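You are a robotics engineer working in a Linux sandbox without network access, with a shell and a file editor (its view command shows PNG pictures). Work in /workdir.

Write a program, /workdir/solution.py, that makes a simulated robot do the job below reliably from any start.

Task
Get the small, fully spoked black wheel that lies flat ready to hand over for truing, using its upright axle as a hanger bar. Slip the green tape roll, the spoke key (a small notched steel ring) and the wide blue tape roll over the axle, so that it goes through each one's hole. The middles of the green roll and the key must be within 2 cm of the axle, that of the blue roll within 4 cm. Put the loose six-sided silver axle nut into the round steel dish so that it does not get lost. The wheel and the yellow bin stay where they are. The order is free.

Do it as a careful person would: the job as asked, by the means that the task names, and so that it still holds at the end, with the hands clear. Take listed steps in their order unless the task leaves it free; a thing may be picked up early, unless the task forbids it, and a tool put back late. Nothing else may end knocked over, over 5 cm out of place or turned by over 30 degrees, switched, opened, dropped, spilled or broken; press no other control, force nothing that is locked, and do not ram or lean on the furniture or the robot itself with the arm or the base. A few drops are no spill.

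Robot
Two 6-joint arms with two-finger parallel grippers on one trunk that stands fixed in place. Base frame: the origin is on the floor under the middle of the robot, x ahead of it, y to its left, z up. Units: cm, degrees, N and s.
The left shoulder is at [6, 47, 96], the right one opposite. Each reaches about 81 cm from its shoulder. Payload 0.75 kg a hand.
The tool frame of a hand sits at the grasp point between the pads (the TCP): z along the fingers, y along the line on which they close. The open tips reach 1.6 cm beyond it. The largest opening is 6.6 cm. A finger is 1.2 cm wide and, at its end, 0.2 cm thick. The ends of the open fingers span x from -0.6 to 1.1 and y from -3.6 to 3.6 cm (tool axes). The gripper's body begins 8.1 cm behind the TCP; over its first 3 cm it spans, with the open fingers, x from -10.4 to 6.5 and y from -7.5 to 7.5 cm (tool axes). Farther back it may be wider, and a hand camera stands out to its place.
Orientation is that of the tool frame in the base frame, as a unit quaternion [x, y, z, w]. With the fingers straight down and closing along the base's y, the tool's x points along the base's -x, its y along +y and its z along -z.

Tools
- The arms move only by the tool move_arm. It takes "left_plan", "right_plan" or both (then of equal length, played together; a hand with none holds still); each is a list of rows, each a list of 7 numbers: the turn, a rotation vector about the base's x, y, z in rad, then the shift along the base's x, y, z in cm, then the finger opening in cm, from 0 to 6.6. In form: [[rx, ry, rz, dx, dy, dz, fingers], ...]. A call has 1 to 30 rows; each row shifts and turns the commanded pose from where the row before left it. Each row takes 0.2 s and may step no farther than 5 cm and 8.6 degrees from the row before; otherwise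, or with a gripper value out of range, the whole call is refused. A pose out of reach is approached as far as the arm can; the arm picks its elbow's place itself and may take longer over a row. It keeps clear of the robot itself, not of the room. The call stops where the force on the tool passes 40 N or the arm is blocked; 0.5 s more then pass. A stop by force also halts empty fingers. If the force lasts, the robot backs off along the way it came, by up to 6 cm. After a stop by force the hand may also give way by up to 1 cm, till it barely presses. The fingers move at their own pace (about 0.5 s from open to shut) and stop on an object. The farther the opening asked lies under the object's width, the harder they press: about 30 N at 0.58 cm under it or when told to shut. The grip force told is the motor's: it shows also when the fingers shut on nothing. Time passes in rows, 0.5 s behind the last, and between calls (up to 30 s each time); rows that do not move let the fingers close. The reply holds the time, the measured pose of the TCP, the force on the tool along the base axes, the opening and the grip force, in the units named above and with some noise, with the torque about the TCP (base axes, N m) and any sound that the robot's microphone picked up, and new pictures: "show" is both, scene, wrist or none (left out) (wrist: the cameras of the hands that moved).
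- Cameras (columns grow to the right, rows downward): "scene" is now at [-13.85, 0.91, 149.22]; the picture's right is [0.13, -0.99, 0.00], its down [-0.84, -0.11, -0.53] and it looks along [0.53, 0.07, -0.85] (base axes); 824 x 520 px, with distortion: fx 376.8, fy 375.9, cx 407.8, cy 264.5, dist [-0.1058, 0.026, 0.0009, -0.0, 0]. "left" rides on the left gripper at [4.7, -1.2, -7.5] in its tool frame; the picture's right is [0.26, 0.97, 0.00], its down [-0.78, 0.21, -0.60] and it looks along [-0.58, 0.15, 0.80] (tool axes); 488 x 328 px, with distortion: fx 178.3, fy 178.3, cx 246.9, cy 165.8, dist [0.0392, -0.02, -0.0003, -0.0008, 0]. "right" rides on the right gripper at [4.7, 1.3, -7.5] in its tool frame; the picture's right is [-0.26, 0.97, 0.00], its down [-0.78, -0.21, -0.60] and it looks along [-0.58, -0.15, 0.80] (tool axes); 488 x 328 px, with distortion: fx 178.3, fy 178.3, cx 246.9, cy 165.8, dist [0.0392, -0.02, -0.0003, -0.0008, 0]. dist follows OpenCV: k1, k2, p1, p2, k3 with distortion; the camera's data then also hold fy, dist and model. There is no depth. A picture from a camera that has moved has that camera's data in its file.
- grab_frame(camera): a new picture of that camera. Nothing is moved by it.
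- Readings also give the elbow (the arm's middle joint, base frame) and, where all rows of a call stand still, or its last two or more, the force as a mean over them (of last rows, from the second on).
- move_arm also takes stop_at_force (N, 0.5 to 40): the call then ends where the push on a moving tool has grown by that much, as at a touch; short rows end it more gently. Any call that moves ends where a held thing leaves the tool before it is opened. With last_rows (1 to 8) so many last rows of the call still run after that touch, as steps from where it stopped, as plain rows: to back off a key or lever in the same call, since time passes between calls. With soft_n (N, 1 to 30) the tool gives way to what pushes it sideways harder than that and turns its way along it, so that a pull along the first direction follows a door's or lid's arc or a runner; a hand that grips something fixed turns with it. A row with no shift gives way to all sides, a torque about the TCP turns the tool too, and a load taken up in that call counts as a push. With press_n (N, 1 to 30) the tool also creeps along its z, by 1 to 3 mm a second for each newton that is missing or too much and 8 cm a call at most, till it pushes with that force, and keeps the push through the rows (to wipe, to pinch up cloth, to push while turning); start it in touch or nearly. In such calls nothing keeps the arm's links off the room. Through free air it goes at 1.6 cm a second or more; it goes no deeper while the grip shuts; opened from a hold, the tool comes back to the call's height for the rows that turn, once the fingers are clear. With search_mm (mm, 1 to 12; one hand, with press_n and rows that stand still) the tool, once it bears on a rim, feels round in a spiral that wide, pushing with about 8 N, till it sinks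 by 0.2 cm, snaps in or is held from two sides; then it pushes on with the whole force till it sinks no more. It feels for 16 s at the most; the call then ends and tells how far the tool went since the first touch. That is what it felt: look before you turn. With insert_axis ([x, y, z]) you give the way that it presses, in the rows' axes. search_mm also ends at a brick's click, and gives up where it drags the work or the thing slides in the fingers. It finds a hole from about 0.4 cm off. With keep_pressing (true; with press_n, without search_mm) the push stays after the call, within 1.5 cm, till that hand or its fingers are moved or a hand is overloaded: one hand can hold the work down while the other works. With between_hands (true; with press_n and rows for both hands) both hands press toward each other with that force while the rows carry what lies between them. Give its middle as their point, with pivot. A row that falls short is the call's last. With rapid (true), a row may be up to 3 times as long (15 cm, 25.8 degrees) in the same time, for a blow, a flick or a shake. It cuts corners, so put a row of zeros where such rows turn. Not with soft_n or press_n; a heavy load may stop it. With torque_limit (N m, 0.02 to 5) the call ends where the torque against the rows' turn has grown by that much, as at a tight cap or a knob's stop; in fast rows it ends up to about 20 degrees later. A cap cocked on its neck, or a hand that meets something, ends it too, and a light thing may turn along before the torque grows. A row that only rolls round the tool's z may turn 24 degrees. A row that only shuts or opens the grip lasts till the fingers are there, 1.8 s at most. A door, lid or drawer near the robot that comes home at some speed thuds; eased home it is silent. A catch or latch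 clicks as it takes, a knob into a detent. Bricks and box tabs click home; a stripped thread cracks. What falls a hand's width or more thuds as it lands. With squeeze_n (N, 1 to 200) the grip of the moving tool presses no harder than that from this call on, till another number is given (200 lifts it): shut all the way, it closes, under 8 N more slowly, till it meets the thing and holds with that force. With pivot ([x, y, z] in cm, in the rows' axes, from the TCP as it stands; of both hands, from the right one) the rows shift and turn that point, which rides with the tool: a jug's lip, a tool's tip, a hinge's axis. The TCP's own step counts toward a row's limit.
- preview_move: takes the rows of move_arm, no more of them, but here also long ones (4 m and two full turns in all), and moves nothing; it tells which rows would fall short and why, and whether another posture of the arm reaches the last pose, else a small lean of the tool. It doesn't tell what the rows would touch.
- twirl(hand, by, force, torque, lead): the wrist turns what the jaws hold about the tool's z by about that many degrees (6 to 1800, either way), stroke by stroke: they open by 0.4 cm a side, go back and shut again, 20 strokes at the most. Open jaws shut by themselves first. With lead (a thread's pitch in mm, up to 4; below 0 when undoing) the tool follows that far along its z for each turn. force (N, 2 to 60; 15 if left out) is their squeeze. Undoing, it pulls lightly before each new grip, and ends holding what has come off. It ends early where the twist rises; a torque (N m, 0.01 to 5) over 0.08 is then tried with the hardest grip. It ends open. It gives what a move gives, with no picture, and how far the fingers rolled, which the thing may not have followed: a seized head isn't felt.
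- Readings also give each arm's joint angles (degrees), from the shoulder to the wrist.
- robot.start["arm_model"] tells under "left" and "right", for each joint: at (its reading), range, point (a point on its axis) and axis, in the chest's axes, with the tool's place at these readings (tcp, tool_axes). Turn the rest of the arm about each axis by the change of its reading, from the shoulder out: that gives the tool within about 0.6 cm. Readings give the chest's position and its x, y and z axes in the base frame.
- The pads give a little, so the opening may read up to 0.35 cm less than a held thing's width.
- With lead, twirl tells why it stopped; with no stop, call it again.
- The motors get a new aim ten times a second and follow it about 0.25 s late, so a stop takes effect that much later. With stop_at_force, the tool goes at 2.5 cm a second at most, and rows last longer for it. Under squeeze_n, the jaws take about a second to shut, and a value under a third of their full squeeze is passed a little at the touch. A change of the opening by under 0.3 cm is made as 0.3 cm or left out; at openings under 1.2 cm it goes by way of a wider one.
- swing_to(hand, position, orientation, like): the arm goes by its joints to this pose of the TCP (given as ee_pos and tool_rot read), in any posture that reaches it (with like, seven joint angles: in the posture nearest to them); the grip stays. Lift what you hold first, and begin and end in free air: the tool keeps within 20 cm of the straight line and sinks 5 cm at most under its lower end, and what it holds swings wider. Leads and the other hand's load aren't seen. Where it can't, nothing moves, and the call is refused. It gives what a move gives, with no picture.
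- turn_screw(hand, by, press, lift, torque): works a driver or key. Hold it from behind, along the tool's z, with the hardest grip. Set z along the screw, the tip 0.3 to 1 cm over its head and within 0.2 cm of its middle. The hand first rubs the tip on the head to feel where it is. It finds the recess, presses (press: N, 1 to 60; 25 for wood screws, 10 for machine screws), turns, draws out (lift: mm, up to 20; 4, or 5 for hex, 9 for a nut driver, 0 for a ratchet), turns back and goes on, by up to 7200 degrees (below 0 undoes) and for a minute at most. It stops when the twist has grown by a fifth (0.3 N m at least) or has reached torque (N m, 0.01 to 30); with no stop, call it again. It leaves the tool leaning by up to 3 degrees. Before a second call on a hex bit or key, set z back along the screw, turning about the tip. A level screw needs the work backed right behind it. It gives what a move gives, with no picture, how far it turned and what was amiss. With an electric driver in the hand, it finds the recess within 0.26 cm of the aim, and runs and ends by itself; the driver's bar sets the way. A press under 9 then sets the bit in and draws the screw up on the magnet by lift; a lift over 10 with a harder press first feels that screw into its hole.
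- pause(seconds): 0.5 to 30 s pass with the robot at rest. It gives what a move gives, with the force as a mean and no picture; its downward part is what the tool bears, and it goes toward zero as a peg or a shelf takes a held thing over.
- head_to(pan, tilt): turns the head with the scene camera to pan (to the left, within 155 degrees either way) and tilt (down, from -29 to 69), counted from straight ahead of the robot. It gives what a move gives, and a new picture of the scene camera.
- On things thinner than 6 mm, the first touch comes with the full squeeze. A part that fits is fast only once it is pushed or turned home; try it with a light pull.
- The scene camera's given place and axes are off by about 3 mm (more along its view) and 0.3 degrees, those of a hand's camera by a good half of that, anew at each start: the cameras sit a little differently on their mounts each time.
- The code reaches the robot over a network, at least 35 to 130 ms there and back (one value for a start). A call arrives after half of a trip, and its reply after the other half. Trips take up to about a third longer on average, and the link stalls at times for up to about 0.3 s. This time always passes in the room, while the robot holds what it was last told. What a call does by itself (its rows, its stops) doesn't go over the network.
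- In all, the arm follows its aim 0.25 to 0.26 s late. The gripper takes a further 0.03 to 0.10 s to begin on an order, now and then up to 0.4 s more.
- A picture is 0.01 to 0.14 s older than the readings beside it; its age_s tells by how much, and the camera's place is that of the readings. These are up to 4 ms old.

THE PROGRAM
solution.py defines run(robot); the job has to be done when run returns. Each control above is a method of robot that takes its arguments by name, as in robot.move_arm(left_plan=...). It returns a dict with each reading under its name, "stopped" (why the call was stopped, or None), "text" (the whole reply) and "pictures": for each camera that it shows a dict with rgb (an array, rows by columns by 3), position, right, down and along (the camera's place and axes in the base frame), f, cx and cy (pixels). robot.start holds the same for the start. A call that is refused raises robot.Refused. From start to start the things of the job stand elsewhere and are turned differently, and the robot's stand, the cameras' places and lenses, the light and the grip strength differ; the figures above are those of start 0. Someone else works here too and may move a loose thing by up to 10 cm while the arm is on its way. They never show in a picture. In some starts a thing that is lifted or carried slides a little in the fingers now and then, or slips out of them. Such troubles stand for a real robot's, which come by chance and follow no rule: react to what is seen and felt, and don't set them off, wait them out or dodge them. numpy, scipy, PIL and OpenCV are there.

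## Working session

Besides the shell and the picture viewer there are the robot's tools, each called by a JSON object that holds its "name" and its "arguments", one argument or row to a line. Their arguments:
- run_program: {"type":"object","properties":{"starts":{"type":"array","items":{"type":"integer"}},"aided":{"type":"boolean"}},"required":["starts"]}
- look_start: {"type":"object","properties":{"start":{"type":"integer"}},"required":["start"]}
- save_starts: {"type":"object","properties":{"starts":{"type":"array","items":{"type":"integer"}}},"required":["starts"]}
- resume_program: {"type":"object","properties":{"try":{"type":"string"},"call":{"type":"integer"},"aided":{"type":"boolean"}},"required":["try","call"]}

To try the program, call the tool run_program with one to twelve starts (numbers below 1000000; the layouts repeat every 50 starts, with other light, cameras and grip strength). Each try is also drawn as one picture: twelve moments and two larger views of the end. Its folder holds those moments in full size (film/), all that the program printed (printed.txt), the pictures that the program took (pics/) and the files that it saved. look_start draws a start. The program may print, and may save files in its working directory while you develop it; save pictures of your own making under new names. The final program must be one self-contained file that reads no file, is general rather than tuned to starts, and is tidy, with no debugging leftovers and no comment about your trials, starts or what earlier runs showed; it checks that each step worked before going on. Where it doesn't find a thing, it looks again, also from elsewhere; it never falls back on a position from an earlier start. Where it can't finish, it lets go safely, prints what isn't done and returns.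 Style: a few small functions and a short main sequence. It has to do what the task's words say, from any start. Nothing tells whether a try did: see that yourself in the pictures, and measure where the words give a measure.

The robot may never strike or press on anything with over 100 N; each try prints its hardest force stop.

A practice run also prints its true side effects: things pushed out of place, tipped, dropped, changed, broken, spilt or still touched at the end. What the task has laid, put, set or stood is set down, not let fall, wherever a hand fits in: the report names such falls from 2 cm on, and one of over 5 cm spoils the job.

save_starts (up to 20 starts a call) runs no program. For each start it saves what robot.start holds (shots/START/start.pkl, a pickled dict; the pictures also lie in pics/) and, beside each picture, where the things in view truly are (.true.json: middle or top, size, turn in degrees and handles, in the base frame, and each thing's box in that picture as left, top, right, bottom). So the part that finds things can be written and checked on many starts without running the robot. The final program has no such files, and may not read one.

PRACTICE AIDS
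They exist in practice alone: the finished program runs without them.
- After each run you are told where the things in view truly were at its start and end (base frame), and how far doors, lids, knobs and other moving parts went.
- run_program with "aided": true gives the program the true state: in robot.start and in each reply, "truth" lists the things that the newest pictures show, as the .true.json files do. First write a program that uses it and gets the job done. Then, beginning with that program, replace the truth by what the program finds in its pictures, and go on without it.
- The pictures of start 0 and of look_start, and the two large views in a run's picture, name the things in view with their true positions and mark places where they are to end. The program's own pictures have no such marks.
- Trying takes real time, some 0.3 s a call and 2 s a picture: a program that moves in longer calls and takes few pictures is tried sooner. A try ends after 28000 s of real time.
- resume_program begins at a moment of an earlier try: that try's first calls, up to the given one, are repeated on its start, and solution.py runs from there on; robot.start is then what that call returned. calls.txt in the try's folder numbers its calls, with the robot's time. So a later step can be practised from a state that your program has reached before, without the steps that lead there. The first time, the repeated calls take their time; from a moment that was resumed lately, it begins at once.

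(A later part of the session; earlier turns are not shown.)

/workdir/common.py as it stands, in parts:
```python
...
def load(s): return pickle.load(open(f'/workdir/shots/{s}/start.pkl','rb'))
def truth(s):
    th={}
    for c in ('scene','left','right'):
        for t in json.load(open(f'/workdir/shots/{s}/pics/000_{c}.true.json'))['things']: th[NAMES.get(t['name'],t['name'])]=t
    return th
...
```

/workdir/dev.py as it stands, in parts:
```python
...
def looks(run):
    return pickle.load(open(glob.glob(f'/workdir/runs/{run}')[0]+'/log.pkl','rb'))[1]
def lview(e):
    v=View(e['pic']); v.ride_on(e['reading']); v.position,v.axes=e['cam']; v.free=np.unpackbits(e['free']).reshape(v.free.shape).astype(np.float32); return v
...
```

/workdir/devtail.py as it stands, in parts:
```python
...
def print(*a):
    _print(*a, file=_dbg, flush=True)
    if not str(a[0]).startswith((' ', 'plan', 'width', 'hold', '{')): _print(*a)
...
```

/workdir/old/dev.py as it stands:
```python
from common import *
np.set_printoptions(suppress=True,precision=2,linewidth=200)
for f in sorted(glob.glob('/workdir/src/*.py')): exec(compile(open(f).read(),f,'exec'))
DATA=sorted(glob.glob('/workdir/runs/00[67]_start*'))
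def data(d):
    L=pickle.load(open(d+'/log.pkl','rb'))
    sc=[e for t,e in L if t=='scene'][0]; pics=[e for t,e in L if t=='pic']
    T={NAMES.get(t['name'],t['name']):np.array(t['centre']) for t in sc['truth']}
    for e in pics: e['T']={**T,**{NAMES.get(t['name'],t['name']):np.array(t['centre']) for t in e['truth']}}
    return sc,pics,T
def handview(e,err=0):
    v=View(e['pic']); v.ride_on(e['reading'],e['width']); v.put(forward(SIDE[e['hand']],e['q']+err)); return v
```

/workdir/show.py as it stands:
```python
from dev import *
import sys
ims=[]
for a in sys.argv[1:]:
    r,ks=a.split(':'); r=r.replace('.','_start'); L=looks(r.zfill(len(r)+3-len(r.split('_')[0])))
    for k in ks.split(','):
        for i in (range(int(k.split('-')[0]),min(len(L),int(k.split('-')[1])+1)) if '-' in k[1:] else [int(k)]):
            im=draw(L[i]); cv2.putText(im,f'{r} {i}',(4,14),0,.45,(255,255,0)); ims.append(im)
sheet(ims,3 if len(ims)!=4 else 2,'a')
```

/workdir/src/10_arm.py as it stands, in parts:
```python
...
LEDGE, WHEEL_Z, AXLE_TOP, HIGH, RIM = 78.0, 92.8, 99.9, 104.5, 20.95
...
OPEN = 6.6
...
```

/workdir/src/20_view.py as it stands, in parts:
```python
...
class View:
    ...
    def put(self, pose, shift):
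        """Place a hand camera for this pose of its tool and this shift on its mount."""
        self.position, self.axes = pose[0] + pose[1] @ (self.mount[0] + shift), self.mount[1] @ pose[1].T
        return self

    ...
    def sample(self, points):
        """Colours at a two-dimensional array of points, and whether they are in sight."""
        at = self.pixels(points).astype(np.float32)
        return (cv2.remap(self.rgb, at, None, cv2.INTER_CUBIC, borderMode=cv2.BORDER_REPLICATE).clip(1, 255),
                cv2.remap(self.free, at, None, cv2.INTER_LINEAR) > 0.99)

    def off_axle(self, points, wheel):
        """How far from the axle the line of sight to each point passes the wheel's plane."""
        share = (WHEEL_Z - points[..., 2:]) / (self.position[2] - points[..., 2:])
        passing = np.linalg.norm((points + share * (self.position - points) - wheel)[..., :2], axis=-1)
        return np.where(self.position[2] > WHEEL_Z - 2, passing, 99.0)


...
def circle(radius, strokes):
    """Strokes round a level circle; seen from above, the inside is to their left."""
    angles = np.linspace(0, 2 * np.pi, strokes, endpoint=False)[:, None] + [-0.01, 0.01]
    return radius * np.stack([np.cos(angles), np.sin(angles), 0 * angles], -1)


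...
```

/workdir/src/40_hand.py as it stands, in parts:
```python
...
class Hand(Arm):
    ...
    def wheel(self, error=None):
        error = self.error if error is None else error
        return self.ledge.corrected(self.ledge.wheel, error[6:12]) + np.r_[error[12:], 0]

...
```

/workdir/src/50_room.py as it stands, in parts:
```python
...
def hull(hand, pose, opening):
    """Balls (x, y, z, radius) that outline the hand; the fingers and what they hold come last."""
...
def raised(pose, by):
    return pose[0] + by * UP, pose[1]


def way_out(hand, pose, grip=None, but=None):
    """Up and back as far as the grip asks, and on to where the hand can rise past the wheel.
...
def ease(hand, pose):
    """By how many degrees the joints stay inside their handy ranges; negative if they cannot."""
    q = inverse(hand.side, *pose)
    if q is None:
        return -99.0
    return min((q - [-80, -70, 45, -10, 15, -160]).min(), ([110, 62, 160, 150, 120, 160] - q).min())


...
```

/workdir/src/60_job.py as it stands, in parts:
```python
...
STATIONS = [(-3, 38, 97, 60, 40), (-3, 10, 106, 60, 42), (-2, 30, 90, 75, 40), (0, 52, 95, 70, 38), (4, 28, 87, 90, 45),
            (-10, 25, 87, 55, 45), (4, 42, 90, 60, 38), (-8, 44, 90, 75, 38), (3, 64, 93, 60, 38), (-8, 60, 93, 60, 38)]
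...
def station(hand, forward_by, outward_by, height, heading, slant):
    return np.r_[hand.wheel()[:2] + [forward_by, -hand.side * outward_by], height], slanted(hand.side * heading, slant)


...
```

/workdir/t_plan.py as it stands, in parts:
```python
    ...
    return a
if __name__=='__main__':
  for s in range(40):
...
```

```bash
cd /workdir && python3 - <<'E'
import pickle,numpy as np
np.set_printoptions(suppress=True,precision=2,linewidth=200)
o=pickle.load(open('/workdir/s1.pkl','rb'))+pickle.load(open('/workdir/s2.pkl','rb'))
a=[x for x in o if x['n']=='dish' and x['fp']>0.8 and x['fp']>(x['tp'] or 0)]
print(len(a))
for x in sorted(a,key=lambda x:-x['fp'])[:25]: print('   ',x['run'],x['i'],round(x['fp'],2),x['fpat'],'tcp',x['tcp'],'c',x['c'],x['tp'] and round(x['tp'],2))
for n in ('key','nut','dish','green','blue'):
    tp=np.array([x['tp'] for x in o if x['n']==n and x['tp'] is not None])
    print(n,np.histogram(tp,np.arange(0.2,2.01,.1))[0])
# which stations see what
ST=[(-3, 38, 97), (-3, 10, 106), (-2, 30, 90), (0, 52, 95), (4, 28, 87), (-10, 25, 87)]
for n in ('key','nut','green','blue','dish'):
    print(n)
    runs=sorted({x['run'] for x in o})
    for r in runs:
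        row=[]
        for s in ST[:4]:
            m=[x for x in o if x['n']==n and x['run']==r and np.abs(np.abs(x['tcp'])-np.abs(s)).max()<1.6]
            row.append(('%5.2f'%m[0]['tp'] if m[0]['tp'] is not None else '  nil') if m else '    -')
        c=[x['c'] for x in o if x['n']==n and x['run']==r and x['c'] is not None]
        print('  ',r.ljust(12),*row,c[0] if c else None)
E
python3 - <<'E'
import pickle,glob
for d in sorted(glob.glob('/workdir/runs/01[12]*')):
    e=pickle.load(open(d+'/log.pkl','rb'))[1][0]; print(d[-8:],round(e['front']-e['wheel'][0],1),round(e['back']-e['wheel'][0],1),e['wheel'].round(0),end=' | ')
E
```

```text
33
    012_start24 42 0.97 [-0.7 19.  82.2] tcp [ 5.6 16.9 80.7] c [ 2.3 19.1 81.2] 0.63
    012_start36 96 0.95 [-6.3 14.5 82.2] tcp [ -3.1   9.9 106.1] c [-0.7 23.9 80.1] 0.53
    012_start36 29 0.94 [ 9.5 13.4 82.2] tcp [ -3.    9.8 105.9] c [-0.2 26.6 80.1] 0.88
    012_start24 28 0.93 [ 9.3 13.  82.2] tcp [ -2.6  10.4 106. ] c [-2.2 26.1 80.1] 0.82
    012_start24 44 0.92 [-6.3 14.4 82.2] tcp [ -3.    9.7 105.7] c [ 3.7 22.4 80.1] 0.0
    012_start36 76 0.92 [-6.3 14.5 82.2] tcp [ -2.9  10.1 106. ] c [-0.7 23.9 80.1] 0.55
    013_start36 1 0.91 [ 9.4 13.5 82.2] tcp [ -2.7   9.9 106. ] c [-0.2 26.7 80.1] 0.9
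    012_start36 46 0.91 [-6.4 14.5 82.2] tcp [ -3.    9.9 105.8] c [-0.7 23.9 80.1] 0.57
    012_start28 28 0.91 [ 9.7 13.6 82.2] tcp [ -3.1  10.3 105.6] c [-3.7 47.6 80.1] 0.16
    013_start24 1 0.9 [ 9.6 13.3 82.2] tcp [ -2.8  10.3 106.1] c [-2.2 26.2 80.1] 0.78
    011_start7 31 0.9 [ 9.8 13.3 82.2] tcp [ -3.2   9.5 105.6] c [-1.4 68.5 80.1] 0.0
    012_start36 36 0.9 [-6.5 14.5 82.2] tcp [ -3.   10.  105.9] c [-0.7 23.9 80.1] 0.57
    012_start22 28 0.89 [ 9.7 13.2 82.2] tcp [ -3.1  10.1 106.2] c [-5.9 51.1 80.1] 0.0
    011_start9 25 0.89 [ 9.8 13.2 82.2] tcp [ -3.    9.8 105.9] c [-2.8 62.4 80.1] 0.0
    012_start24 54 0.88 [-6.4 14.2 82.2] tcp [ -2.8   9.9 105.7] c [ 3.7 22.4 80.1] 0.01
    012_start36 56 0.87 [-6.3 14.5 82.2] tcp [ -2.9  10.  106.1] c [-0.7 23.9 80.1] 0.6
    012_start17 31 0.87 [ 9.4 13.3 82.2] tcp [ -2.7  10.1 106. ] c [ 3.8 58.6 80.1] -0.0
    011_start2 34 0.87 [ 9.9 13.3 82.2] tcp [ -3.1  10.1 105.9] c [-5.3 46.  80.1] 0.47
    011_start5 25 0.87 [10.2 13.6 82.2] tcp [ -3.3   9.4 105.5] c [-4.9 44.2 80.1] 0.44
    012_start36 66 0.87 [-6.3 14.5 82.2] tcp [ -2.9   9.9 105.9] c [-0.7 23.9 80.1] 0.53
    012_start24 41 0.86 [-2.6 17.5 82.2] tcp [ 2.2 25.2 81.2] c [ 0.1 22.  81.2] 0.48
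    012_start27 28 0.86 [ 9.8 13.2 82.2] tcp [ -3.5   9.8 106.4] c [-7.3 49.2 80.1] 0.0
    012_start16 28 0.85 [ 9.6 13.6 82.2] tcp [ -2.9  10.2 106.3] c [-3.6 42.8 80.1] 0.61
    011_start3 25 0.85 [ 9.7 13.3 82.2] tcp [ -3.    9.9 106. ] c [-5.9 46.5 80.1] 0.31
    012_start24 74 0.85 [-6.4 14.2 82.2] tcp [ -2.7  10.  105.7] c [ 3.7 22.4 80.1] 0.0
key [12 13  8 10  8 21 17 21 35 49 35  5  0  0  0  0  0  0]
nut [ 3  2  2  2  4  4  3  9 10  7  9 13  9 21 13 12 19 14]
dish [ 5  3  6 11 14 14 15 11 26 38 57 30 25  2  0  0  0  0]
green [ 9  6  8 15  8  7 96 96  0  0  0  0  0  0  0  0  0  0]
blue [  4  10   4   4   2   6  22 102   0   0   0   0   0   0   0   0   0   0]
key
   011_start0    0.00  0.00  0.00  1.05 [  9.1 -40.   78.4]
   011_start2    1.14  0.00  1.19     - [  6.9 -21.1  78.4]
   011_start3    1.07  0.44  1.14     - [ -2.9 -28.3  78.4]
   011_start5    1.25  0.00  1.08     - [  6.1 -21.5  78.4]
   011_start6    0.93  0.00  1.20     - [  9.5 -18.9  78.4]
   011_start7    0.87  0.00  1.17     - [  7.3 -17.6  78.4]
   011_start8    1.08  0.26  1.15     - [ -3.  -23.9  78.4]
   011_start9    0.78  0.39  0.65     - [  6.  -12.8  78.4]
   012_start10   0.79  0.00  0.00     - [  9.9 -12.4  78.4]
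   012_start13   0.82  0.69  1.04     - [  4.5 -15.2  78.4]
   012_start16   1.12  0.20  1.25     - [  0.9 -37.7  78.4]
   012_start17   0.92  0.30  0.91     - [ -0.9 -12.9  78.4]
   012_start18   1.09  0.30  1.18  0.56 [  1.4 -24.   78.4]
   012_start21   0.89  0.74  0.90     - [ -2.4 -14.   78.4]
   012_start22   0.86  0.76  0.90     - [ -2.8 -14.5  78.4]
   012_start24   1.05  0.00  0.03     - [  6.  -31.3  78.4]
   012_start27   1.06  0.27  1.12     - [  2.5 -24.6  78.4]
   012_start28   1.01  0.00  0.52     - [  6.2 -27.7  78.4]
   012_start30   0.29  0.00  0.00  0.00 [ 10.2 -11.8  78.4]
   012_start36   1.10  0.00  1.18     - [  6.9 -23.3  78.4]
   013_start24      -     -     -     - None
   013_start36      -     -     -     - None
nut
   011_start0    0.67 -0.00  1.13     - [10.5 26.3 78.4]
   011_start2   -0.00 -0.00 -0.00 -0.00 [10.3 48.9 78.4]
   011_start3    0.40 -0.00  1.04     - [ 8.4 21.3 78.4]
   011_start5    0.91 -0.00  1.45     - [ 5.4 20.5 78.4]
   011_start6   -0.00 -0.00 -0.00 -0.00 [ 9.1 52.  78.4]
   011_start7   -0.00 -0.00 -0.00 -0.00 [ 9.6 49.  78.4]
   011_start8   -0.00 -0.00 -0.00 -0.00 [ 9.6 49.9 78.4]
   011_start9    1.28 -0.00  1.19  1.25 [-0.6 41.5 78.4]
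   012_start10   1.36 -0.00  1.60  1.25 [-5.7 46.  78.4]
   012_start13  -0.00 -0.00 -0.00  1.36 [10.4 47.2 78.4]
   012_start16   0.65  0.42 -0.00     - [ 4.2 11.3 78.4]
   012_start17  -0.00 -0.00 -0.00  1.09 [ 5.7 34.7 78.4]
   012_start18   0.45  0.32  1.03     - [ 2.  16.3 78.4]
   012_start21  -0.00 -0.00 -0.00  1.57 [ 8.7 39.5 78.4]
   012_start22   0.98  0.77  1.74     - [-1.4 30.3 78.4]
   012_start24  -0.00  0.89 -0.00 -0.00 [ 5.7 12.4 78.4]
   012_start27  -0.00 -0.00 -0.00  1.52 [ 7.4 38.3 78.4]
   012_start28  -0.00  0.28  2.19     - [ 5.1 15.5 78.4]
   012_start30  -0.00 -0.00 -0.00  0.85 [ 5.4 38.3 78.4]
   012_start36   0.83  0.79  1.31 -0.00 [-1.  16.  78.4]
   013_start24  -0.00  0.67  0.04     - [ 5.7 12.5 78.4]
   013_start36   1.39  0.97  1.58     - [-1.  16.1 78.4]
green
   011_start0    0.90  0.47  0.93  0.44 [  1.  -24.6  78.9]
   011_start2    0.85  0.91  0.87     - [ -6.2 -13.6  78.9]
   011_start3    0.92  0.81  0.91     - [-10.1 -37.4  78.9]
   011_start5    0.93  0.88  0.94     - [ -6.  -31.7  78.9]
   011_start6    0.86  0.89  0.89     - [ -0.3 -18.3  78.9]
   011_start7    0.84  0.90  0.86     - [ -9.1 -16.   78.9]
   011_start8    0.87  0.91  0.87     - [  0.  -14.4  78.9]
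   011_start9    0.86  0.82  0.85     - [-12.1 -17.4  78.9]
   012_start10   0.85  0.91  0.87     - [ -9.6 -13.3  78.9]
   012_start13   0.87  0.56  0.34     - [-11.3 -25.4  78.9]
   012_start16   0.92  0.46  0.94     - [ -3.6 -27.2  78.9]
   012_start17   0.88  0.08  0.90     - [ -7.1 -22.7  78.9]
   012_start18   0.92  0.64  0.94  0.87 [ -1.8 -36.3  78.9]
   012_start21   0.86  0.58  0.26     - [-11.5 -24.9  78.9]
   012_start22   0.47  0.70  0.25     - [-11.9 -26.   78.9]
   012_start24   0.94  0.86  0.95     - [ -3.7 -35.8  78.9]
   012_start27   0.86  0.92  0.86     - [ -3.7 -14.9  78.9]
   012_start28   0.92  0.27  0.88     - [-10.9 -40.8  78.9]
   012_start30   0.85  0.91  0.86  0.81 [-11.8 -15.1  78.9]
   012_start36   0.90  0.88  0.92     - [ -8.3 -30.3  78.9]
   013_start24      -     -     -     - None
   013_start36      -     -     -     - None
blue
   011_start0    0.91  0.52  0.88  0.84 [ -7.5 -41.8  79.2]
   011_start2    0.90  0.71  0.94     - [ -4.  -36.7  79.2]
   011_start3    0.83  0.00  0.30     - [  0.  -50.3  79.2]
   011_start5    0.92  0.20  0.81     - [ -5.  -44.6  79.2]
   011_start6    0.91  0.32  0.89     - [ -4.3 -41.2  79.2]
   011_start7    0.88  0.84  0.92     - [ -4.5 -31.9  79.2]
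   011_start8    0.90  0.51  0.88     - [ -7.7 -41.7  79.2]
   011_start9    0.88  0.45  0.91     - [ -1.9 -39.9  79.2]
   012_start10   0.90  0.48  0.92     - [ -3.3 -37.9  79.2]
   012_start13   0.89  0.27  0.73     - [  3.9 -36.3  79.2]
   012_start16   0.81 -0.00  0.34     - [  0.  -48.4  79.2]
   012_start17   0.90  0.28  0.91     - [ -8.3 -36.9  79.2]
   012_start18   0.77  0.00  0.30  0.54 [  0.  -48.9  79.2]
   012_start21   0.87  0.44  0.80     - [  3.  -31.9  79.2]
   012_start22   0.90  0.38  0.89     - [ -4.  -41.2  79.2]
   012_start24   0.58  0.00 -0.00     - [  0.  -55.5  79.2]
   012_start27   0.90  0.64  0.93     - [ -3.9 -37.2  79.2]
   012_start28   0.74  0.01  0.39     - [  2.6 -45.6  79.2]
   012_start30   0.91  0.60  0.91  0.85 [ -0.7 -37.7  79.2]
   012_start36   0.81  0.00  0.33     - [  0.  -48.1  79.2]
   013_start24      -     -     -     - None
   013_start36      -     -     -     - None
dish
   011_start0    1.49  0.68  1.04     - [ 0.9 40.3 80.1]
   011_start2    1.19  0.47  1.36  1.09 [-5.3 46.  80.1]
   011_start3    1.27  0.31  1.25     - [-5.9 46.5 80.1]
   011_start5    1.36  0.44  1.32     - [-4.9 44.2 80.1]
   011_start6    0.96  0.00  0.00  1.13 [-5.2 62.4 80.1]
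   011_start7    0.20  0.00 -0.00  1.45 [-1.4 68.5 80.1]
   011_start8    1.44  0.00 -0.00  1.35 [-8.4 57.4 80.1]
   011_start9    0.71  0.00  0.00  0.95 [-2.8 62.4 80.1]
   012_start10   0.00  0.00  0.00  1.37 [ 5.5 67.  80.1]
   012_start13   0.96  0.00 -0.00  1.12 [-5.4 60.3 80.1]
   012_start16   1.29  0.61  1.05     - [-3.6 42.8 80.1]
   012_start17   0.86 -0.00  0.00  1.31 [ 3.8 58.6 80.1]
   012_start18   1.10  0.46  1.11     - [-7.6 45.9 80.1]
   012_start21   1.15  0.00  0.00  1.33 [ 0.2 59.  80.1]
   012_start22   1.11  0.00  0.53     - [-5.9 51.1 80.1]
   012_start24   1.27  0.82  1.26  0.51 [-2.2 26.1 80.1]
   012_start27   1.21  0.00  0.90  1.01 [-7.3 49.2 80.1]
   012_start28   1.39  0.16  1.01     - [-3.7 47.6 80.1]
   012_start30   0.60  0.00  0.00  1.03 [-4.2 64.9 80.1]
   012_start36   1.26  0.88  1.21  1.13 [-0.2 26.6 80.1]
   013_start24   1.24  0.78  1.28     - [-2.2 26.2 80.1]
   013_start36   1.20  0.90  1.17     - [-0.2 26.7 80.1]
1_start0 -14.5 12.5 [50. -0. 93.] | 1_start2 -14.1 12.6 [49. -5. 93.] | 1_start3 -14.8 12.0 [ 45. -10.  93.] | 1_start5 -14.4 12.7 [40. -5. 93.] | 1_start6 -15.9 10.8 [50. -5. 93.] | 1_start7 -14.1 12.9 [45. -0. 93.] | 1_start8 -14.1 12.6 [ 45. -10.  93.] | 1_start9 -14.5 12.5 [ 44. -10.  93.] | _start10 -14.8 11.9 [45. -5. 93.] | _start13 -14.6 12.1 [45. -5. 93.] | _start16 -14.6 12.2 [45. -5. 93.] | _start17 -15.4 11.3 [40. -5. 93.] | _start18 -15.3 11.5 [45. -0. 93.] | _start21 -15.4 11.0 [50. -5. 93.] | _start22 -14.4 12.4 [49.  0. 93.] | _start24 -14.9 11.7 [45. -5. 93.] | _start27 -14.6 12.1 [ 44. -10.  93.] | _start28 -14.7 12.3 [ 45. -10.  93.] | _start30 -14.4 12.7 [50. -5. 93.] | _start36 -14.4 12.4 [45.  0. 93.] | 
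```

```bash
cd /workdir && cat t_lay.py; python3 - <<'E'
from dev import *
rows=[]
for s in range(40):
    T=truth(s); W=np.array(T['wheel']['centre'])
    print(s,W[:2].round(0),{n:(np.array(T[n]['centre'])-W)[:2].round(0).tolist() if n in T else None for n in ('blue','green','key','nut','dish')})
E
```

```text
from dev import *
im=np.full((2*400,1500,3),255,np.uint8)
def px(p,row): return int(750-p[1]*9),int(200+400*row-p[0]*9)
for row in (0,1):
    cv2.circle(im,px((0,0),row),int(21*9),(0,0,0)); cv2.rectangle(im,px((11.75,7.5),row),px((-11.75,-7.5),row),(200,200,0)); cv2.rectangle(im,px((12,83),row),px((-14.8,-83),row),(128,128,128))
for s in range(40):
    T=truth(s); W=np.array(T['wheel']['centre'])
    for n,c,row in (('nut',(255,0,0),0),('dish',(0,0,0),1),('key',(128,0,128),0),('green',(0,160,0),0),('blue',(0,0,255),1)):
        if n in T: cv2.putText(im,str(s),np.add(px(np.array(T[n]['centre'])-W,row),(-6,4)),0,.4,c)
sheet([im],1,'a')
0 [50.  0.] {'blue': [-8.0, -42.0], 'green': [1.0, -25.0], 'key': [9.0, -40.0], 'nut': [10.0, 26.0], 'dish': [1.0, 40.0]}
1 [45. -5.] {'blue': [0.0, -47.0], 'green': [3.0, -37.0], 'key': [2.0, -22.0], 'nut': [1.0, 32.0], 'dish': [-8.0, 52.0]}
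2 [50. -5.] {'blue': [-4.0, -37.0], 'green': [-6.0, -14.0], 'key': [7.0, -21.0], 'nut': [10.0, 49.0], 'dish': [-5.0, 46.0]}
3 [ 45. -10.] {'blue': [0.0, -50.0], 'green': [-10.0, -37.0], 'key': [-3.0, -28.0], 'nut': [8.0, 21.0], 'dish': [-6.0, 46.0]}
4 [50. -5.] {'blue': [4.0, -33.0], 'green': [-9.0, -20.0], 'key': [6.0, -21.0], 'nut': [4.0, 25.0], 'dish': [-1.0, 53.0]}
5 [40. -5.] {'blue': [-5.0, -45.0], 'green': [-6.0, -32.0], 'key': [6.0, -22.0], 'nut': [5.0, 20.0], 'dish': [-5.0, 44.0]}
6 [50. -5.] {'blue': [-4.0, -41.0], 'green': [-0.0, -18.0], 'key': [10.0, -19.0], 'nut': [9.0, 52.0], 'dish': [-5.0, 62.0]}
7 [45.  0.] {'blue': [-4.0, -32.0], 'green': [-9.0, -16.0], 'key': [7.0, -17.0], 'nut': [10.0, 49.0], 'dish': [-1.0, 69.0]}
8 [ 45. -10.] {'blue': [-8.0, -42.0], 'green': [0.0, -14.0], 'key': [-3.0, -24.0], 'nut': [10.0, 50.0], 'dish': [-8.0, 57.0]}
9 [ 45. -10.] {'blue': [-2.0, -40.0], 'green': [-12.0, -17.0], 'key': [6.0, -13.0], 'nut': [-1.0, 42.0], 'dish': [-3.0, 62.0]}
10 [45. -5.] {'blue': [-3.0, -38.0], 'green': [-10.0, -13.0], 'key': [10.0, -12.0], 'nut': [-6.0, 46.0], 'dish': [6.0, 67.0]}
11 [45.  0.] {'blue': [3.0, -40.0], 'green': [-9.0, -17.0], 'key': [8.0, -19.0], 'nut': [0.0, 42.0], 'dish': [2.0, 65.0]}
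12 [40. -5.] {'blue': [-7.0, -41.0], 'green': [-5.0, -17.0], 'key': [7.0, -20.0], 'nut': [-7.0, 39.0], 'dish': [0.0, 59.0]}
13 [45. -5.] {'blue': [4.0, -36.0], 'green': [-11.0, -25.0], 'key': [4.0, -15.0], 'nut': [10.0, 47.0], 'dish': [-5.0, 60.0]}
14 [40. -5.] {'blue': [-2.0, -46.0], 'green': [-11.0, -32.0], 'key': [-1.0, -24.0], 'nut': [10.0, 34.0], 'dish': [-8.0, 53.0]}
15 [45. -5.] {'blue': [1.0, -39.0], 'green': [-10.0, -33.0], 'key': [0.0, -21.0], 'nut': [-0.0, 35.0], 'dish': [-3.0, 59.0]}
16 [45. -5.] {'blue': [0.0, -48.0], 'green': [-4.0, -27.0], 'key': [1.0, -38.0], 'nut': [4.0, 11.0], 'dish': [-4.0, 43.0]}
17 [40. -5.] {'blue': [-8.0, -37.0], 'green': [-7.0, -23.0], 'key': [-1.0, -13.0], 'nut': [6.0, 35.0], 'dish': [4.0, 59.0]}
18 [45.  0.] {'blue': [0.0, -49.0], 'green': [-2.0, -36.0], 'key': [1.0, -24.0], 'nut': [2.0, 16.0], 'dish': [-8.0, 46.0]}
19 [45. -5.] {'blue': [0.0, -51.0], 'green': [-4.0, -35.0], 'key': [8.0, -42.0], 'nut': [-3.0, 24.0], 'dish': [3.0, 39.0]}
20 [50.  0.] {'blue': [0.0, -51.0], 'green': [-7.0, -40.0], 'key': [8.0, -41.0], 'nut': [1.0, 19.0], 'dish': [-8.0, 42.0]}
21 [50. -5.] {'blue': [3.0, -32.0], 'green': [-12.0, -25.0], 'key': [-2.0, -14.0], 'nut': [9.0, 40.0], 'dish': [0.0, 59.0]}
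22 [50.  0.] {'blue': [-4.0, -41.0], 'green': [-12.0, -26.0], 'key': [-3.0, -14.0], 'nut': [-1.0, 30.0], 'dish': [-6.0, 51.0]}
23 [40.  0.] {'blue': [2.0, -44.0], 'green': [4.0, -28.0], 'key': [-8.0, -16.0], 'nut': [2.0, 34.0], 'dish': [-7.0, 49.0]}
24 [45. -5.] {'blue': [0.0, -55.0], 'green': [-4.0, -36.0], 'key': [6.0, -31.0], 'nut': [6.0, 12.0], 'dish': [-2.0, 26.0]}
25 [ 45. -10.] {'blue': [-4.0, -44.0], 'green': [-9.0, -18.0], 'key': [1.0, -19.0], 'nut': [7.0, 53.0], 'dish': [-7.0, 53.0]}
26 [50.  0.] {'blue': [0.0, -37.0], 'green': [-0.0, -17.0], 'key': [0.0, -26.0], 'nut': [2.0, 48.0], 'dish': [-2.0, 62.0]}
27 [ 45. -10.] {'blue': [-4.0, -37.0], 'green': [-4.0, -15.0], 'key': [2.0, -25.0], 'nut': [7.0, 38.0], 'dish': [-7.0, 49.0]}
28 [ 45. -10.] {'blue': [3.0, -46.0], 'green': [-11.0, -41.0], 'key': [6.0, -28.0], 'nut': [5.0, 16.0], 'dish': [-4.0, 48.0]}
29 [45. -5.] {'blue': [1.0, -44.0], 'green': [-4.0, -17.0], 'key': [8.0, -17.0], 'nut': [9.0, 45.0], 'dish': [6.0, 63.0]}
30 [50. -5.] {'blue': [-1.0, -38.0], 'green': [-12.0, -15.0], 'key': [10.0, -12.0], 'nut': [5.0, 38.0], 'dish': [-4.0, 65.0]}
31 [45. -5.] {'blue': [-7.0, -30.0], 'green': [-11.0, -16.0], 'key': [10.0, -20.0], 'nut': [10.0, 34.0], 'dish': [-1.0, 63.0]}
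32 [50. -5.] {'blue': [0.0, -50.0], 'green': [-11.0, -28.0], 'key': [-8.0, -38.0], 'nut': [11.0, 38.0], 'dish': [-4.0, 47.0]}
33 [45. -5.] {'blue': [5.0, -34.0], 'green': [-10.0, -30.0], 'key': [9.0, -15.0], 'nut': [-6.0, 42.0], 'dish': [8.0, 59.0]}
34 [40. -5.] {'blue': [0.0, -55.0], 'green': [-11.0, -33.0], 'key': [6.0, -44.0], 'nut': [-1.0, 20.0], 'dish': [2.0, 43.0]}
35 [40. -5.] {'blue': [1.0, -43.0], 'green': [-9.0, -25.0], 'key': [5.0, -22.0], 'nut': [10.0, 30.0], 'dish': [-6.0, 34.0]}
36 [45.  0.] {'blue': [0.0, -48.0], 'green': [-8.0, -30.0], 'key': [7.0, -23.0], 'nut': [-1.0, 16.0], 'dish': [-0.0, 27.0]}
37 [40. -5.] {'blue': [-4.0, -44.0], 'green': [-5.0, -27.0], 'key': [9.0, -38.0], 'nut': [-4.0, 35.0], 'dish': [-5.0, 52.0]}
38 [ 40. -10.] {'blue': [0.0, -49.0], 'green': [1.0, -38.0], 'key': [-2.0, -30.0], 'nut': [-4.0, 26.0], 'dish': [-2.0, 44.0]}
39 [50. -5.] {'blue': [-2.0, -46.0], 'green': [-9.0, -19.0], 'key': [0.0, -32.0], 'nut': [-12.0, 37.0], 'dish': [-3.0, 50.0]}
```

```bash
cd /workdir && cat > t_cov0.py <<'E'
from dev import *
o=pickle.load(open('s1.pkl','rb'))+pickle.load(open('s2.pkl','rb'))
cache={}
R={'nut':[], 'key':[]}
for x in o:
    if x['n'] in R and x['tp'] is not None:
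        if x['run'] not in cache: cache={x['run']:looks(x['run'])}
        e=cache[x['run']][x['i']]; v=lview(e); c=x['c']+e['wheel']*[1,1,0]+[0,0,.45]
        r=0.8 if x['n']=='nut' else 2.1
        _,seen=v.sample((c+circle(r,12)[:,0])[None])
        if seen.all():
            d=v.position-c; R[x['n']].append((np.linalg.norm(d),np.degrees(np.arccos(d[2]/np.linalg.norm(d))),x['tp'],v.off_axle(c[None],e['wheel'])[0],x['run'],x['i']))
for n in R:
    print(n)
    for r in sorted(R[n]):
        if r[2]<(1.0 if n=='nut' else .8): print('  d %.0f ang %.0f sc %.2f offaxle %.0f'%r[:4],*r[4:])
    a=np.array([r[:4] for r in R[n]])
    for d0 in range(5,45,5):
        print(d0,*['%12s'%(lambda m:'%.2f/%.2f/%d'%(np.median(a[m,2]),a[m,2].min(),m.sum()) if m.any() else '-')((a[:,0]>=d0)&(a[:,0]<d0+5)&(a[:,1]>=a0)&(a[:,1]<a0+10)&((a[:,3]>23)|(a[:,3]<18))) for a0 in range(0,70,10)])
E
python3 t_cov0.py
```

```text
nut
  d 11 ang 21 sc 0.13 offaxle 99 012_start24 33
  d 11 ang 18 sc 0.07 offaxle 99 012_start24 38
  d 11 ang 20 sc -0.00 offaxle 99 012_start36 34
  d 13 ang 33 sc 0.02 offaxle 99 012_start24 42
  d 14 ang 37 sc 0.26 offaxle 32 013_start24 27
  d 14 ang 38 sc -0.00 offaxle 34 013_start36 21
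  d 15 ang 4 sc 0.95 offaxle 56 011_start8 39
  d 15 ang 4 sc 0.14 offaxle 57 012_start17 39
  d 15 ang 5 sc 0.99 offaxle 59 012_start13 43
  d 15 ang 5 sc 0.97 offaxle 39 011_start0 33
  d 16 ang 5 sc 0.73 offaxle 66 012_start10 36
  d 16 ang 6 sc 0.96 offaxle 45 011_start3 32
  d 16 ang 6 sc 0.99 offaxle 41 012_start16 35
  d 16 ang 5 sc 0.95 offaxle 64 012_start30 38
  d 22 ang 50 sc 0.02 offaxle 32 013_start36 8
  d 22 ang 50 sc 0.04 offaxle 32 013_start36 7
  d 23 ang 43 sc -0.02 offaxle 26 012_start36 60
  d 23 ang 43 sc -0.00 offaxle 27 012_start36 80
  d 23 ang 43 sc -0.01 offaxle 27 012_start36 40
  d 23 ang 43 sc -0.02 offaxle 27 012_start36 50
  d 23 ang 43 sc 0.01 offaxle 27 012_start36 100
  d 23 ang 43 sc -0.02 offaxle 26 012_start36 90
  d 23 ang 43 sc -0.02 offaxle 27 012_start36 70
  d 23 ang 47 sc 0.25 offaxle 30 013_start36 6
  d 23 ang 45 sc -0.01 offaxle 28 012_start36 79
  d 23 ang 44 sc -0.01 offaxle 28 012_start36 39
  d 23 ang 44 sc 0.02 offaxle 28 012_start36 69
  d 23 ang 44 sc -0.02 offaxle 28 012_start36 89
  d 23 ang 44 sc -0.02 offaxle 28 012_start36 49
  d 23 ang 44 sc -0.00 offaxle 28 012_start36 99
  d 24 ang 44 sc -0.00 offaxle 28 012_start36 59
  d 24 ang 45 sc 0.79 offaxle 29 013_start36 3
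  d 24 ang 45 sc 0.68 offaxle 29 013_start36 5
  d 25 ang 47 sc -0.01 offaxle 28 012_start24 57
  d 25 ang 47 sc 0.02 offaxle 28 012_start24 47
  d 25 ang 47 sc 0.01 offaxle 28 012_start24 67
  d 25 ang 47 sc -0.00 offaxle 27 012_start24 87
  d 25 ang 47 sc -0.01 offaxle 27 012_start24 77
  d 26 ang 40 sc -0.07 offaxle 27 012_start36 37
  d 26 ang 40 sc -0.05 offaxle 26 012_start36 87
  d 26 ang 40 sc -0.04 offaxle 26 012_start36 47
  d 26 ang 40 sc -0.05 offaxle 26 012_start36 77
  d 26 ang 40 sc -0.07 offaxle 26 012_start36 97
  d 26 ang 40 sc -0.05 offaxle 26 012_start36 67
  d 26 ang 40 sc -0.02 offaxle 26 012_start36 57
  d 28 ang 18 sc 0.98 offaxle 35 012_start22 27
  d 29 ang 29 sc 0.51 offaxle 33 013_start36 22
  d 30 ang 33 sc 0.85 offaxle 47 012_start30 32
  d 30 ang 30 sc 0.52 offaxle 32 013_start24 28
  d 32 ang 33 sc 0.67 offaxle 33 011_start0 25
  d 34 ang 38 sc 0.91 offaxle 30 011_start5 24
  d 34 ang 38 sc 0.40 offaxle 31 011_start3 24
  d 35 ang 56 sc -0.02 offaxle 35 012_start36 41
  d 35 ang 55 sc -0.01 offaxle 35 012_start36 71
  d 35 ang 56 sc -0.02 offaxle 35 012_start36 61
  d 35 ang 55 sc -0.01 offaxle 34 012_start36 81
  d 36 ang 56 sc -0.01 offaxle 35 012_start36 91
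  d 36 ang 56 sc 0.00 offaxle 35 012_start36 51
  d 36 ang 41 sc 0.83 offaxle 28 012_start36 28
  d 36 ang 55 sc -0.01 offaxle 34 012_start36 101
  d 36 ang 7 sc 0.79 offaxle 14 012_start36 29
  d 36 ang 7 sc 0.97 offaxle 14 013_start36 1
  d 36 ang 10 sc 0.32 offaxle 15 012_start18 35
  d 36 ang 41 sc 0.45 offaxle 28 012_start18 34
  d 37 ang 43 sc -0.04 offaxle 28 012_start36 35
  d 37 ang 43 sc -0.03 offaxle 28 012_start36 55
  d 37 ang 43 sc -0.04 offaxle 28 012_start36 85
  d 37 ang 11 sc 0.42 offaxle 12 012_start16 28
  d 37 ang 43 sc -0.04 offaxle 28 012_start36 75
  d 37 ang 43 sc -0.02 offaxle 28 012_start36 65
  d 37 ang 43 sc -0.03 offaxle 27 012_start36 45
  d 37 ang 43 sc -0.04 offaxle 28 012_start36 95
  d 40 ang 47 sc -0.08 offaxle 26 012_start24 53
  d 40 ang 47 sc -0.05 offaxle 26 012_start24 83
  d 40 ang 47 sc -0.06 offaxle 26 012_start24 63
  d 40 ang 47 sc -0.07 offaxle 26 012_start24 43
  d 40 ang 47 sc -0.06 offaxle 26 012_start24 73
  d 40 ang 27 sc 0.77 offaxle 23 012_start22 28
  d 41 ang 47 sc 0.65 offaxle 26 012_start16 27
5 1.82/1.56/13 1.70/1.52/10  1.60/1.60/1            -            -            -            -
10 1.88/1.57/17  1.77/0.07/6 1.56/-0.00/7 1.26/-0.00/11  1.15/1.15/1            -            -
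15 1.34/0.14/36  1.64/1.56/2            -  1.57/1.19/4  1.41/1.38/3            -            -
20            -            -  1.19/1.19/1  1.24/1.04/4 -0.00/-0.02/26  0.02/0.02/1            -
25  1.28/1.28/1  1.17/0.98/2  1.25/0.51/4 1.44/-0.05/14 1.41/-0.07/11            -            -
30            -            -            -  0.91/0.40/5            -            -            -
35  0.88/0.79/2  0.37/0.32/2            -            - 0.22/-0.08/22 -0.01/-0.02/7            -
40            -            -  0.77/0.77/1            - 0.65/-0.06/3            -            -
key
  d 31 ang 23 sc 0.70 offaxle 8 012_start17 12
  d 32 ang 21 sc 0.33 offaxle 8 012_start17 20
  d 35 ang 19 sc 0.79 offaxle 8 012_start17 19
  d 36 ang 20 sc 0.30 offaxle 9 012_start17 11
  d 36 ang 23 sc 0.44 offaxle 10 012_start13 18
  d 36 ang 2 sc 0.74 offaxle 14 012_start21 1
  d 36 ang 4 sc 0.76 offaxle 14 012_start22 1
  d 36 ang 19 sc 0.79 offaxle 8 012_start17 18
  d 36 ang 20 sc 0.76 offaxle 10 012_start22 15
  d 36 ang 2 sc 0.30 offaxle 13 012_start17 1
  d 37 ang 22 sc 0.55 offaxle 10 012_start13 17
  d 37 ang 19 sc 0.23 offaxle 9 012_start17 9
  d 38 ang 19 sc 0.33 offaxle 9 012_start17 10
  d 38 ang 18 sc 0.26 offaxle 20 011_start8 1
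  d 38 ang 20 sc 0.72 offaxle 10 012_start22 10
  d 38 ang 20 sc 0.80 offaxle 10 012_start22 18
  d 39 ang 45 sc 0.78 offaxle 26 011_start9 0
  d 39 ang 24 sc 0.44 offaxle 22 011_start3 1
  d 40 ang 32 sc 0.76 offaxle 16 012_start27 15
  d 44 ang 36 sc 0.74 offaxle 18 011_start3 16
  d 45 ang 37 sc 0.71 offaxle 18 011_start3 9
  d 46 ang 39 sc 0.09 offaxle 20 011_start8 16
5  1.12/1.12/1 1.20/1.09/18  1.10/1.09/2            -            -            -            -
10  1.21/1.12/3 1.19/0.81/21  1.26/0.97/4 0.97/0.89/10            -            -            -
15  1.13/1.08/9  1.18/1.08/6            -  1.23/0.95/6  1.05/0.88/2  0.91/0.91/1            -
20            -  1.19/1.14/2  1.16/1.12/4  1.19/0.94/5  0.91/0.83/7  1.22/0.94/4            -
25  1.12/1.12/1            -  1.06/1.05/2  1.11/1.05/2  0.91/0.90/5  1.11/1.02/2            -
30            -            -  1.04/0.33/8  1.12/1.06/9            -            -            -
35  0.74/0.30/3  0.79/0.23/9  0.76/0.44/7  0.86/0.86/1  0.87/0.78/7            -            -
40            -            -            -  0.89/0.76/6            -            -            -
```

```bash
cd /workdir && cat > t_cov.py <<'E'
from dev import *
import sys
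L=looks('013_start24'); e0=L[0]
rng=np.random.default_rng(0)
class H: pass
def mk(side,W):
    h=H(); h.side=side; h.wheel=lambda:np.r_[W,WHEEL_Z]; h.held=None; h.places={}; h.width=OPEN
    h.ledge=H(); h.ledge.front=W[0]-14.5; h.ledge.back=W[0]+12.3; return h
HS=[mk(s,np.array(W,float)) for s in (1,-1) for W in ((40,0),(40,-10),(50,0),(50,-10))]
h0=mk(-1,np.array([45.,0]))
# samples: nut and dish
N=[];D=[]
while len(N)<6000:
    n=np.array([rng.uniform(-13,11),rng.uniform(9,66)]); d=np.array([rng.uniform(-9,7),np.clip(n[1]+rng.uniform(-8,26),20,72)])
    if np.linalg.norm(n-d)>9: N.append(n);D.append(d)
N=np.c_[N,np.full(len(N),78.9)]+[45,0,0]; D=np.array(D)+[45,0]
def vis(st):
    v=lview(e0); v.put(station(h0,*st),e0['shift'])
    _,seen=v.sample(N[:,None]+circle(1.0,6)[:,0]); ok=seen.all(1)
    d=v.position-N; dist=np.linalg.norm(d,axis=1); ang=np.degrees(np.arccos(d[:,2]/dist))
    p=ok*np.interp(dist,[26,38],[.95,.3])*np.interp(ang,[38,50],[1,.0])
    at=lambda z:(N+d*((z-78.9)/d[:,2:]))[:,:2]
    r1,r2=(np.linalg.norm(at(z)-[45,0],axis=1) for z in (91.3,94.3))
    p*=np.where((np.minimum(r1,r2)<21.5)&(np.maximum(r1,r2)>19),0,np.where(r1<20,.6,1))
    p*=np.linalg.norm(at(82.2)-D,axis=1)>8.1
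    p*=np.abs(at(90.5)[:,1])>8.2
    return p
def ok(st):
    for h in HS:
        P=station(h,*st)
        if ease(h,P)<5 or ease(h,raised(P,HIGH-P[0][2]))<0: return False
        g,sp=way_out(h,P)
        if np.linalg.norm(g[0]-P[0])>.1 or sp<2: return False
        b=hull(h,P,OPEN)
        if (b[:,2]-b[:,3]).min()<84.5 or (np.linalg.norm(b[:,:2]-h.wheel()[:2],axis=1)-b[:,3]<8)[b[:,2]<102.5].any(): return False
    return True
if __name__=='__main__':
    miss=np.ones(len(N))
    for st in STATIONS:
        miss*=1-vis(st); print(st,ok(st),miss.mean().round(4))
    C=[st for st in product(range(-12,12,3),list(range(10,36,3))+list(range(38,70,4)),(87,90,93,96,99),(45,60,75,90),(32,38,45)) if ok(st)]
    print(len(C)); V=np.array([vis(st) for st in C],np.float32)
    pickle.dump((C,V),open('cov.pkl','wb'))
E
time python3 t_cov.py; python3 show.py 12.17:38-42 12.10:36
```

```text
(-3, 38, 97, 60, 40) True 0.6327
(-3, 10, 106, 60, 42) False 0.5942
(-2, 30, 90, 75, 40) True 0.4743
(0, 52, 95, 70, 38) True 0.2762
(4, 28, 87, 90, 45) True 0.238
(-10, 25, 87, 55, 45) False 0.1957
(4, 42, 90, 60, 38) True 0.1773
(-8, 44, 90, 75, 38) True 0.1679
(3, 64, 93, 60, 38) False 0.0928
(-8, 60, 93, 60, 38) True 0.08
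3886
real	1m3.305s
user	0m57.356s
sys	0m5.936s
```

View /workdir/v/a.png

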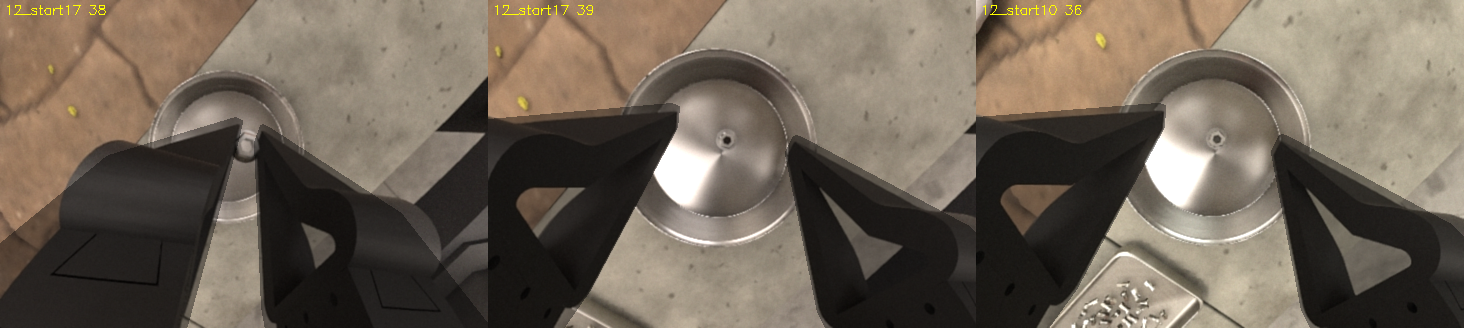

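```bash
cd /workdir && cat > t_cov2.py <<'E'
from t_cov import *
C,V=pickle.load(open('cov.pkl','rb'))
fixed=[(-3, 38, 97, 60, 40), (-3, 10, 106, 60, 42)]
base=np.ones(len(N))
for st in fixed: base*=1-vis(st)
sel=[]; miss=base.copy()
for k in range(12):
    i=((1-V)@miss).argmin(); sel.append(i); miss=miss*(1-V[i])
for it in range(3):
  for k in range(len(sel)):
    m=base*np.prod([1-V[j] for jj,j in enumerate(sel) if jj!=k],0); sel[k]=((1-V)@m).argmin()
miss=base.copy(); left=list(sel)
while left:
    i=min(left,key=lambda j:(1-V[j])@miss); left.remove(i); miss=miss*(1-V[i]); print(C[i],miss.mean().round(4))
bad=np.argsort(-miss)[:15]
print(np.c_[N[bad,:2]-[45,0],D[bad]-[45,0],miss[bad]].round(1))
for st in [(-3, 10, 106, 60, 42),(-10, 25, 87, 55, 45),(3, 64, 93, 60, 38)]:
    print(st,[(round(ease(h,station(h,*st))),round(way_out(h,station(h,*st))[1],1)) for h in HS])
E
python3 t_cov2.py
```

```text
(6, 46, 93, 75, 38) 0.3088
(-6, 28, 90, 60, 32) 0.1916
(9, 25, 90, 75, 45) 0.1194
(-6, 54, 93, 90, 32) 0.0661
(-12, 25, 90, 90, 38) 0.0419
(9, 58, 93, 45, 45) 0.0306
(3, 13, 99, 60, 45) 0.0199
(3, 13, 99, 60, 45) 0.014
(-3, 22, 99, 90, 32) 0.0102
(-9, 58, 93, 60, 32) 0.0076
(9, 28, 93, 60, 32) 0.005
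(3, 13, 99, 60, 45) 0.0033
[[-11.6  11.4  -7.6  20.    0.2]
 [ 10.5  12.1   4.9  20.    0.2]
 [ 10.   12.1   4.6  20.    0.2]
 [  8.6  11.5   5.5  20.2   0.2]
 [ -7.8  11.   -6.6  20.    0.2]
 [  9.2  13.5   4.1  21.3   0.2]
 [  8.3  15.8   6.7  24.7   0.2]
 [ -5.6  12.8  -0.2  20.    0.1]
 [ -3.4  10.9  -2.1  20.    0.1]
 [ -4.   12.1   0.7  20.    0.1]
 [-11.4  12.9  -4.9  20.    0.1]
 [ -2.1  11.3  -5.   20.    0.1]
 [ -1.2  10.7  -2.5  20.    0.1]
 [  1.3  18.8  -6.7  23.7   0.1]
 [ -9.5  11.   -5.8  20.    0.1]]
(-3, 10, 106, 60, 42) [(1, np.float64(7.8)), (21, np.float64(7.8)), (13, np.float64(7.8)), (30, np.float64(7.8)), (1, np.float64(7.8)), (-13, np.float64(7.8)), (13, np.float64(7.8)), (-2, np.float64(7.8))]
(-10, 25, 87, 55, 45) [(3, np.float64(3.8)), (1, np.float64(1.5)), (8, np.float64(5.5)), (20, np.float64(5.5)), (3, np.float64(3.8)), (-17, np.float64(3.9)), (8, np.float64(5.5)), (-3, np.float64(5.5))]
(3, 64, 93, 60, 38) [(38, np.float64(9.0)), (29, np.float64(9.0)), (30, np.float64(9.0)), (6, np.float64(9.0)), (38, np.float64(9.0)), (46, np.float64(9.0)), (30, np.float64(9.0)), (39, np.float64(9.0))]
```

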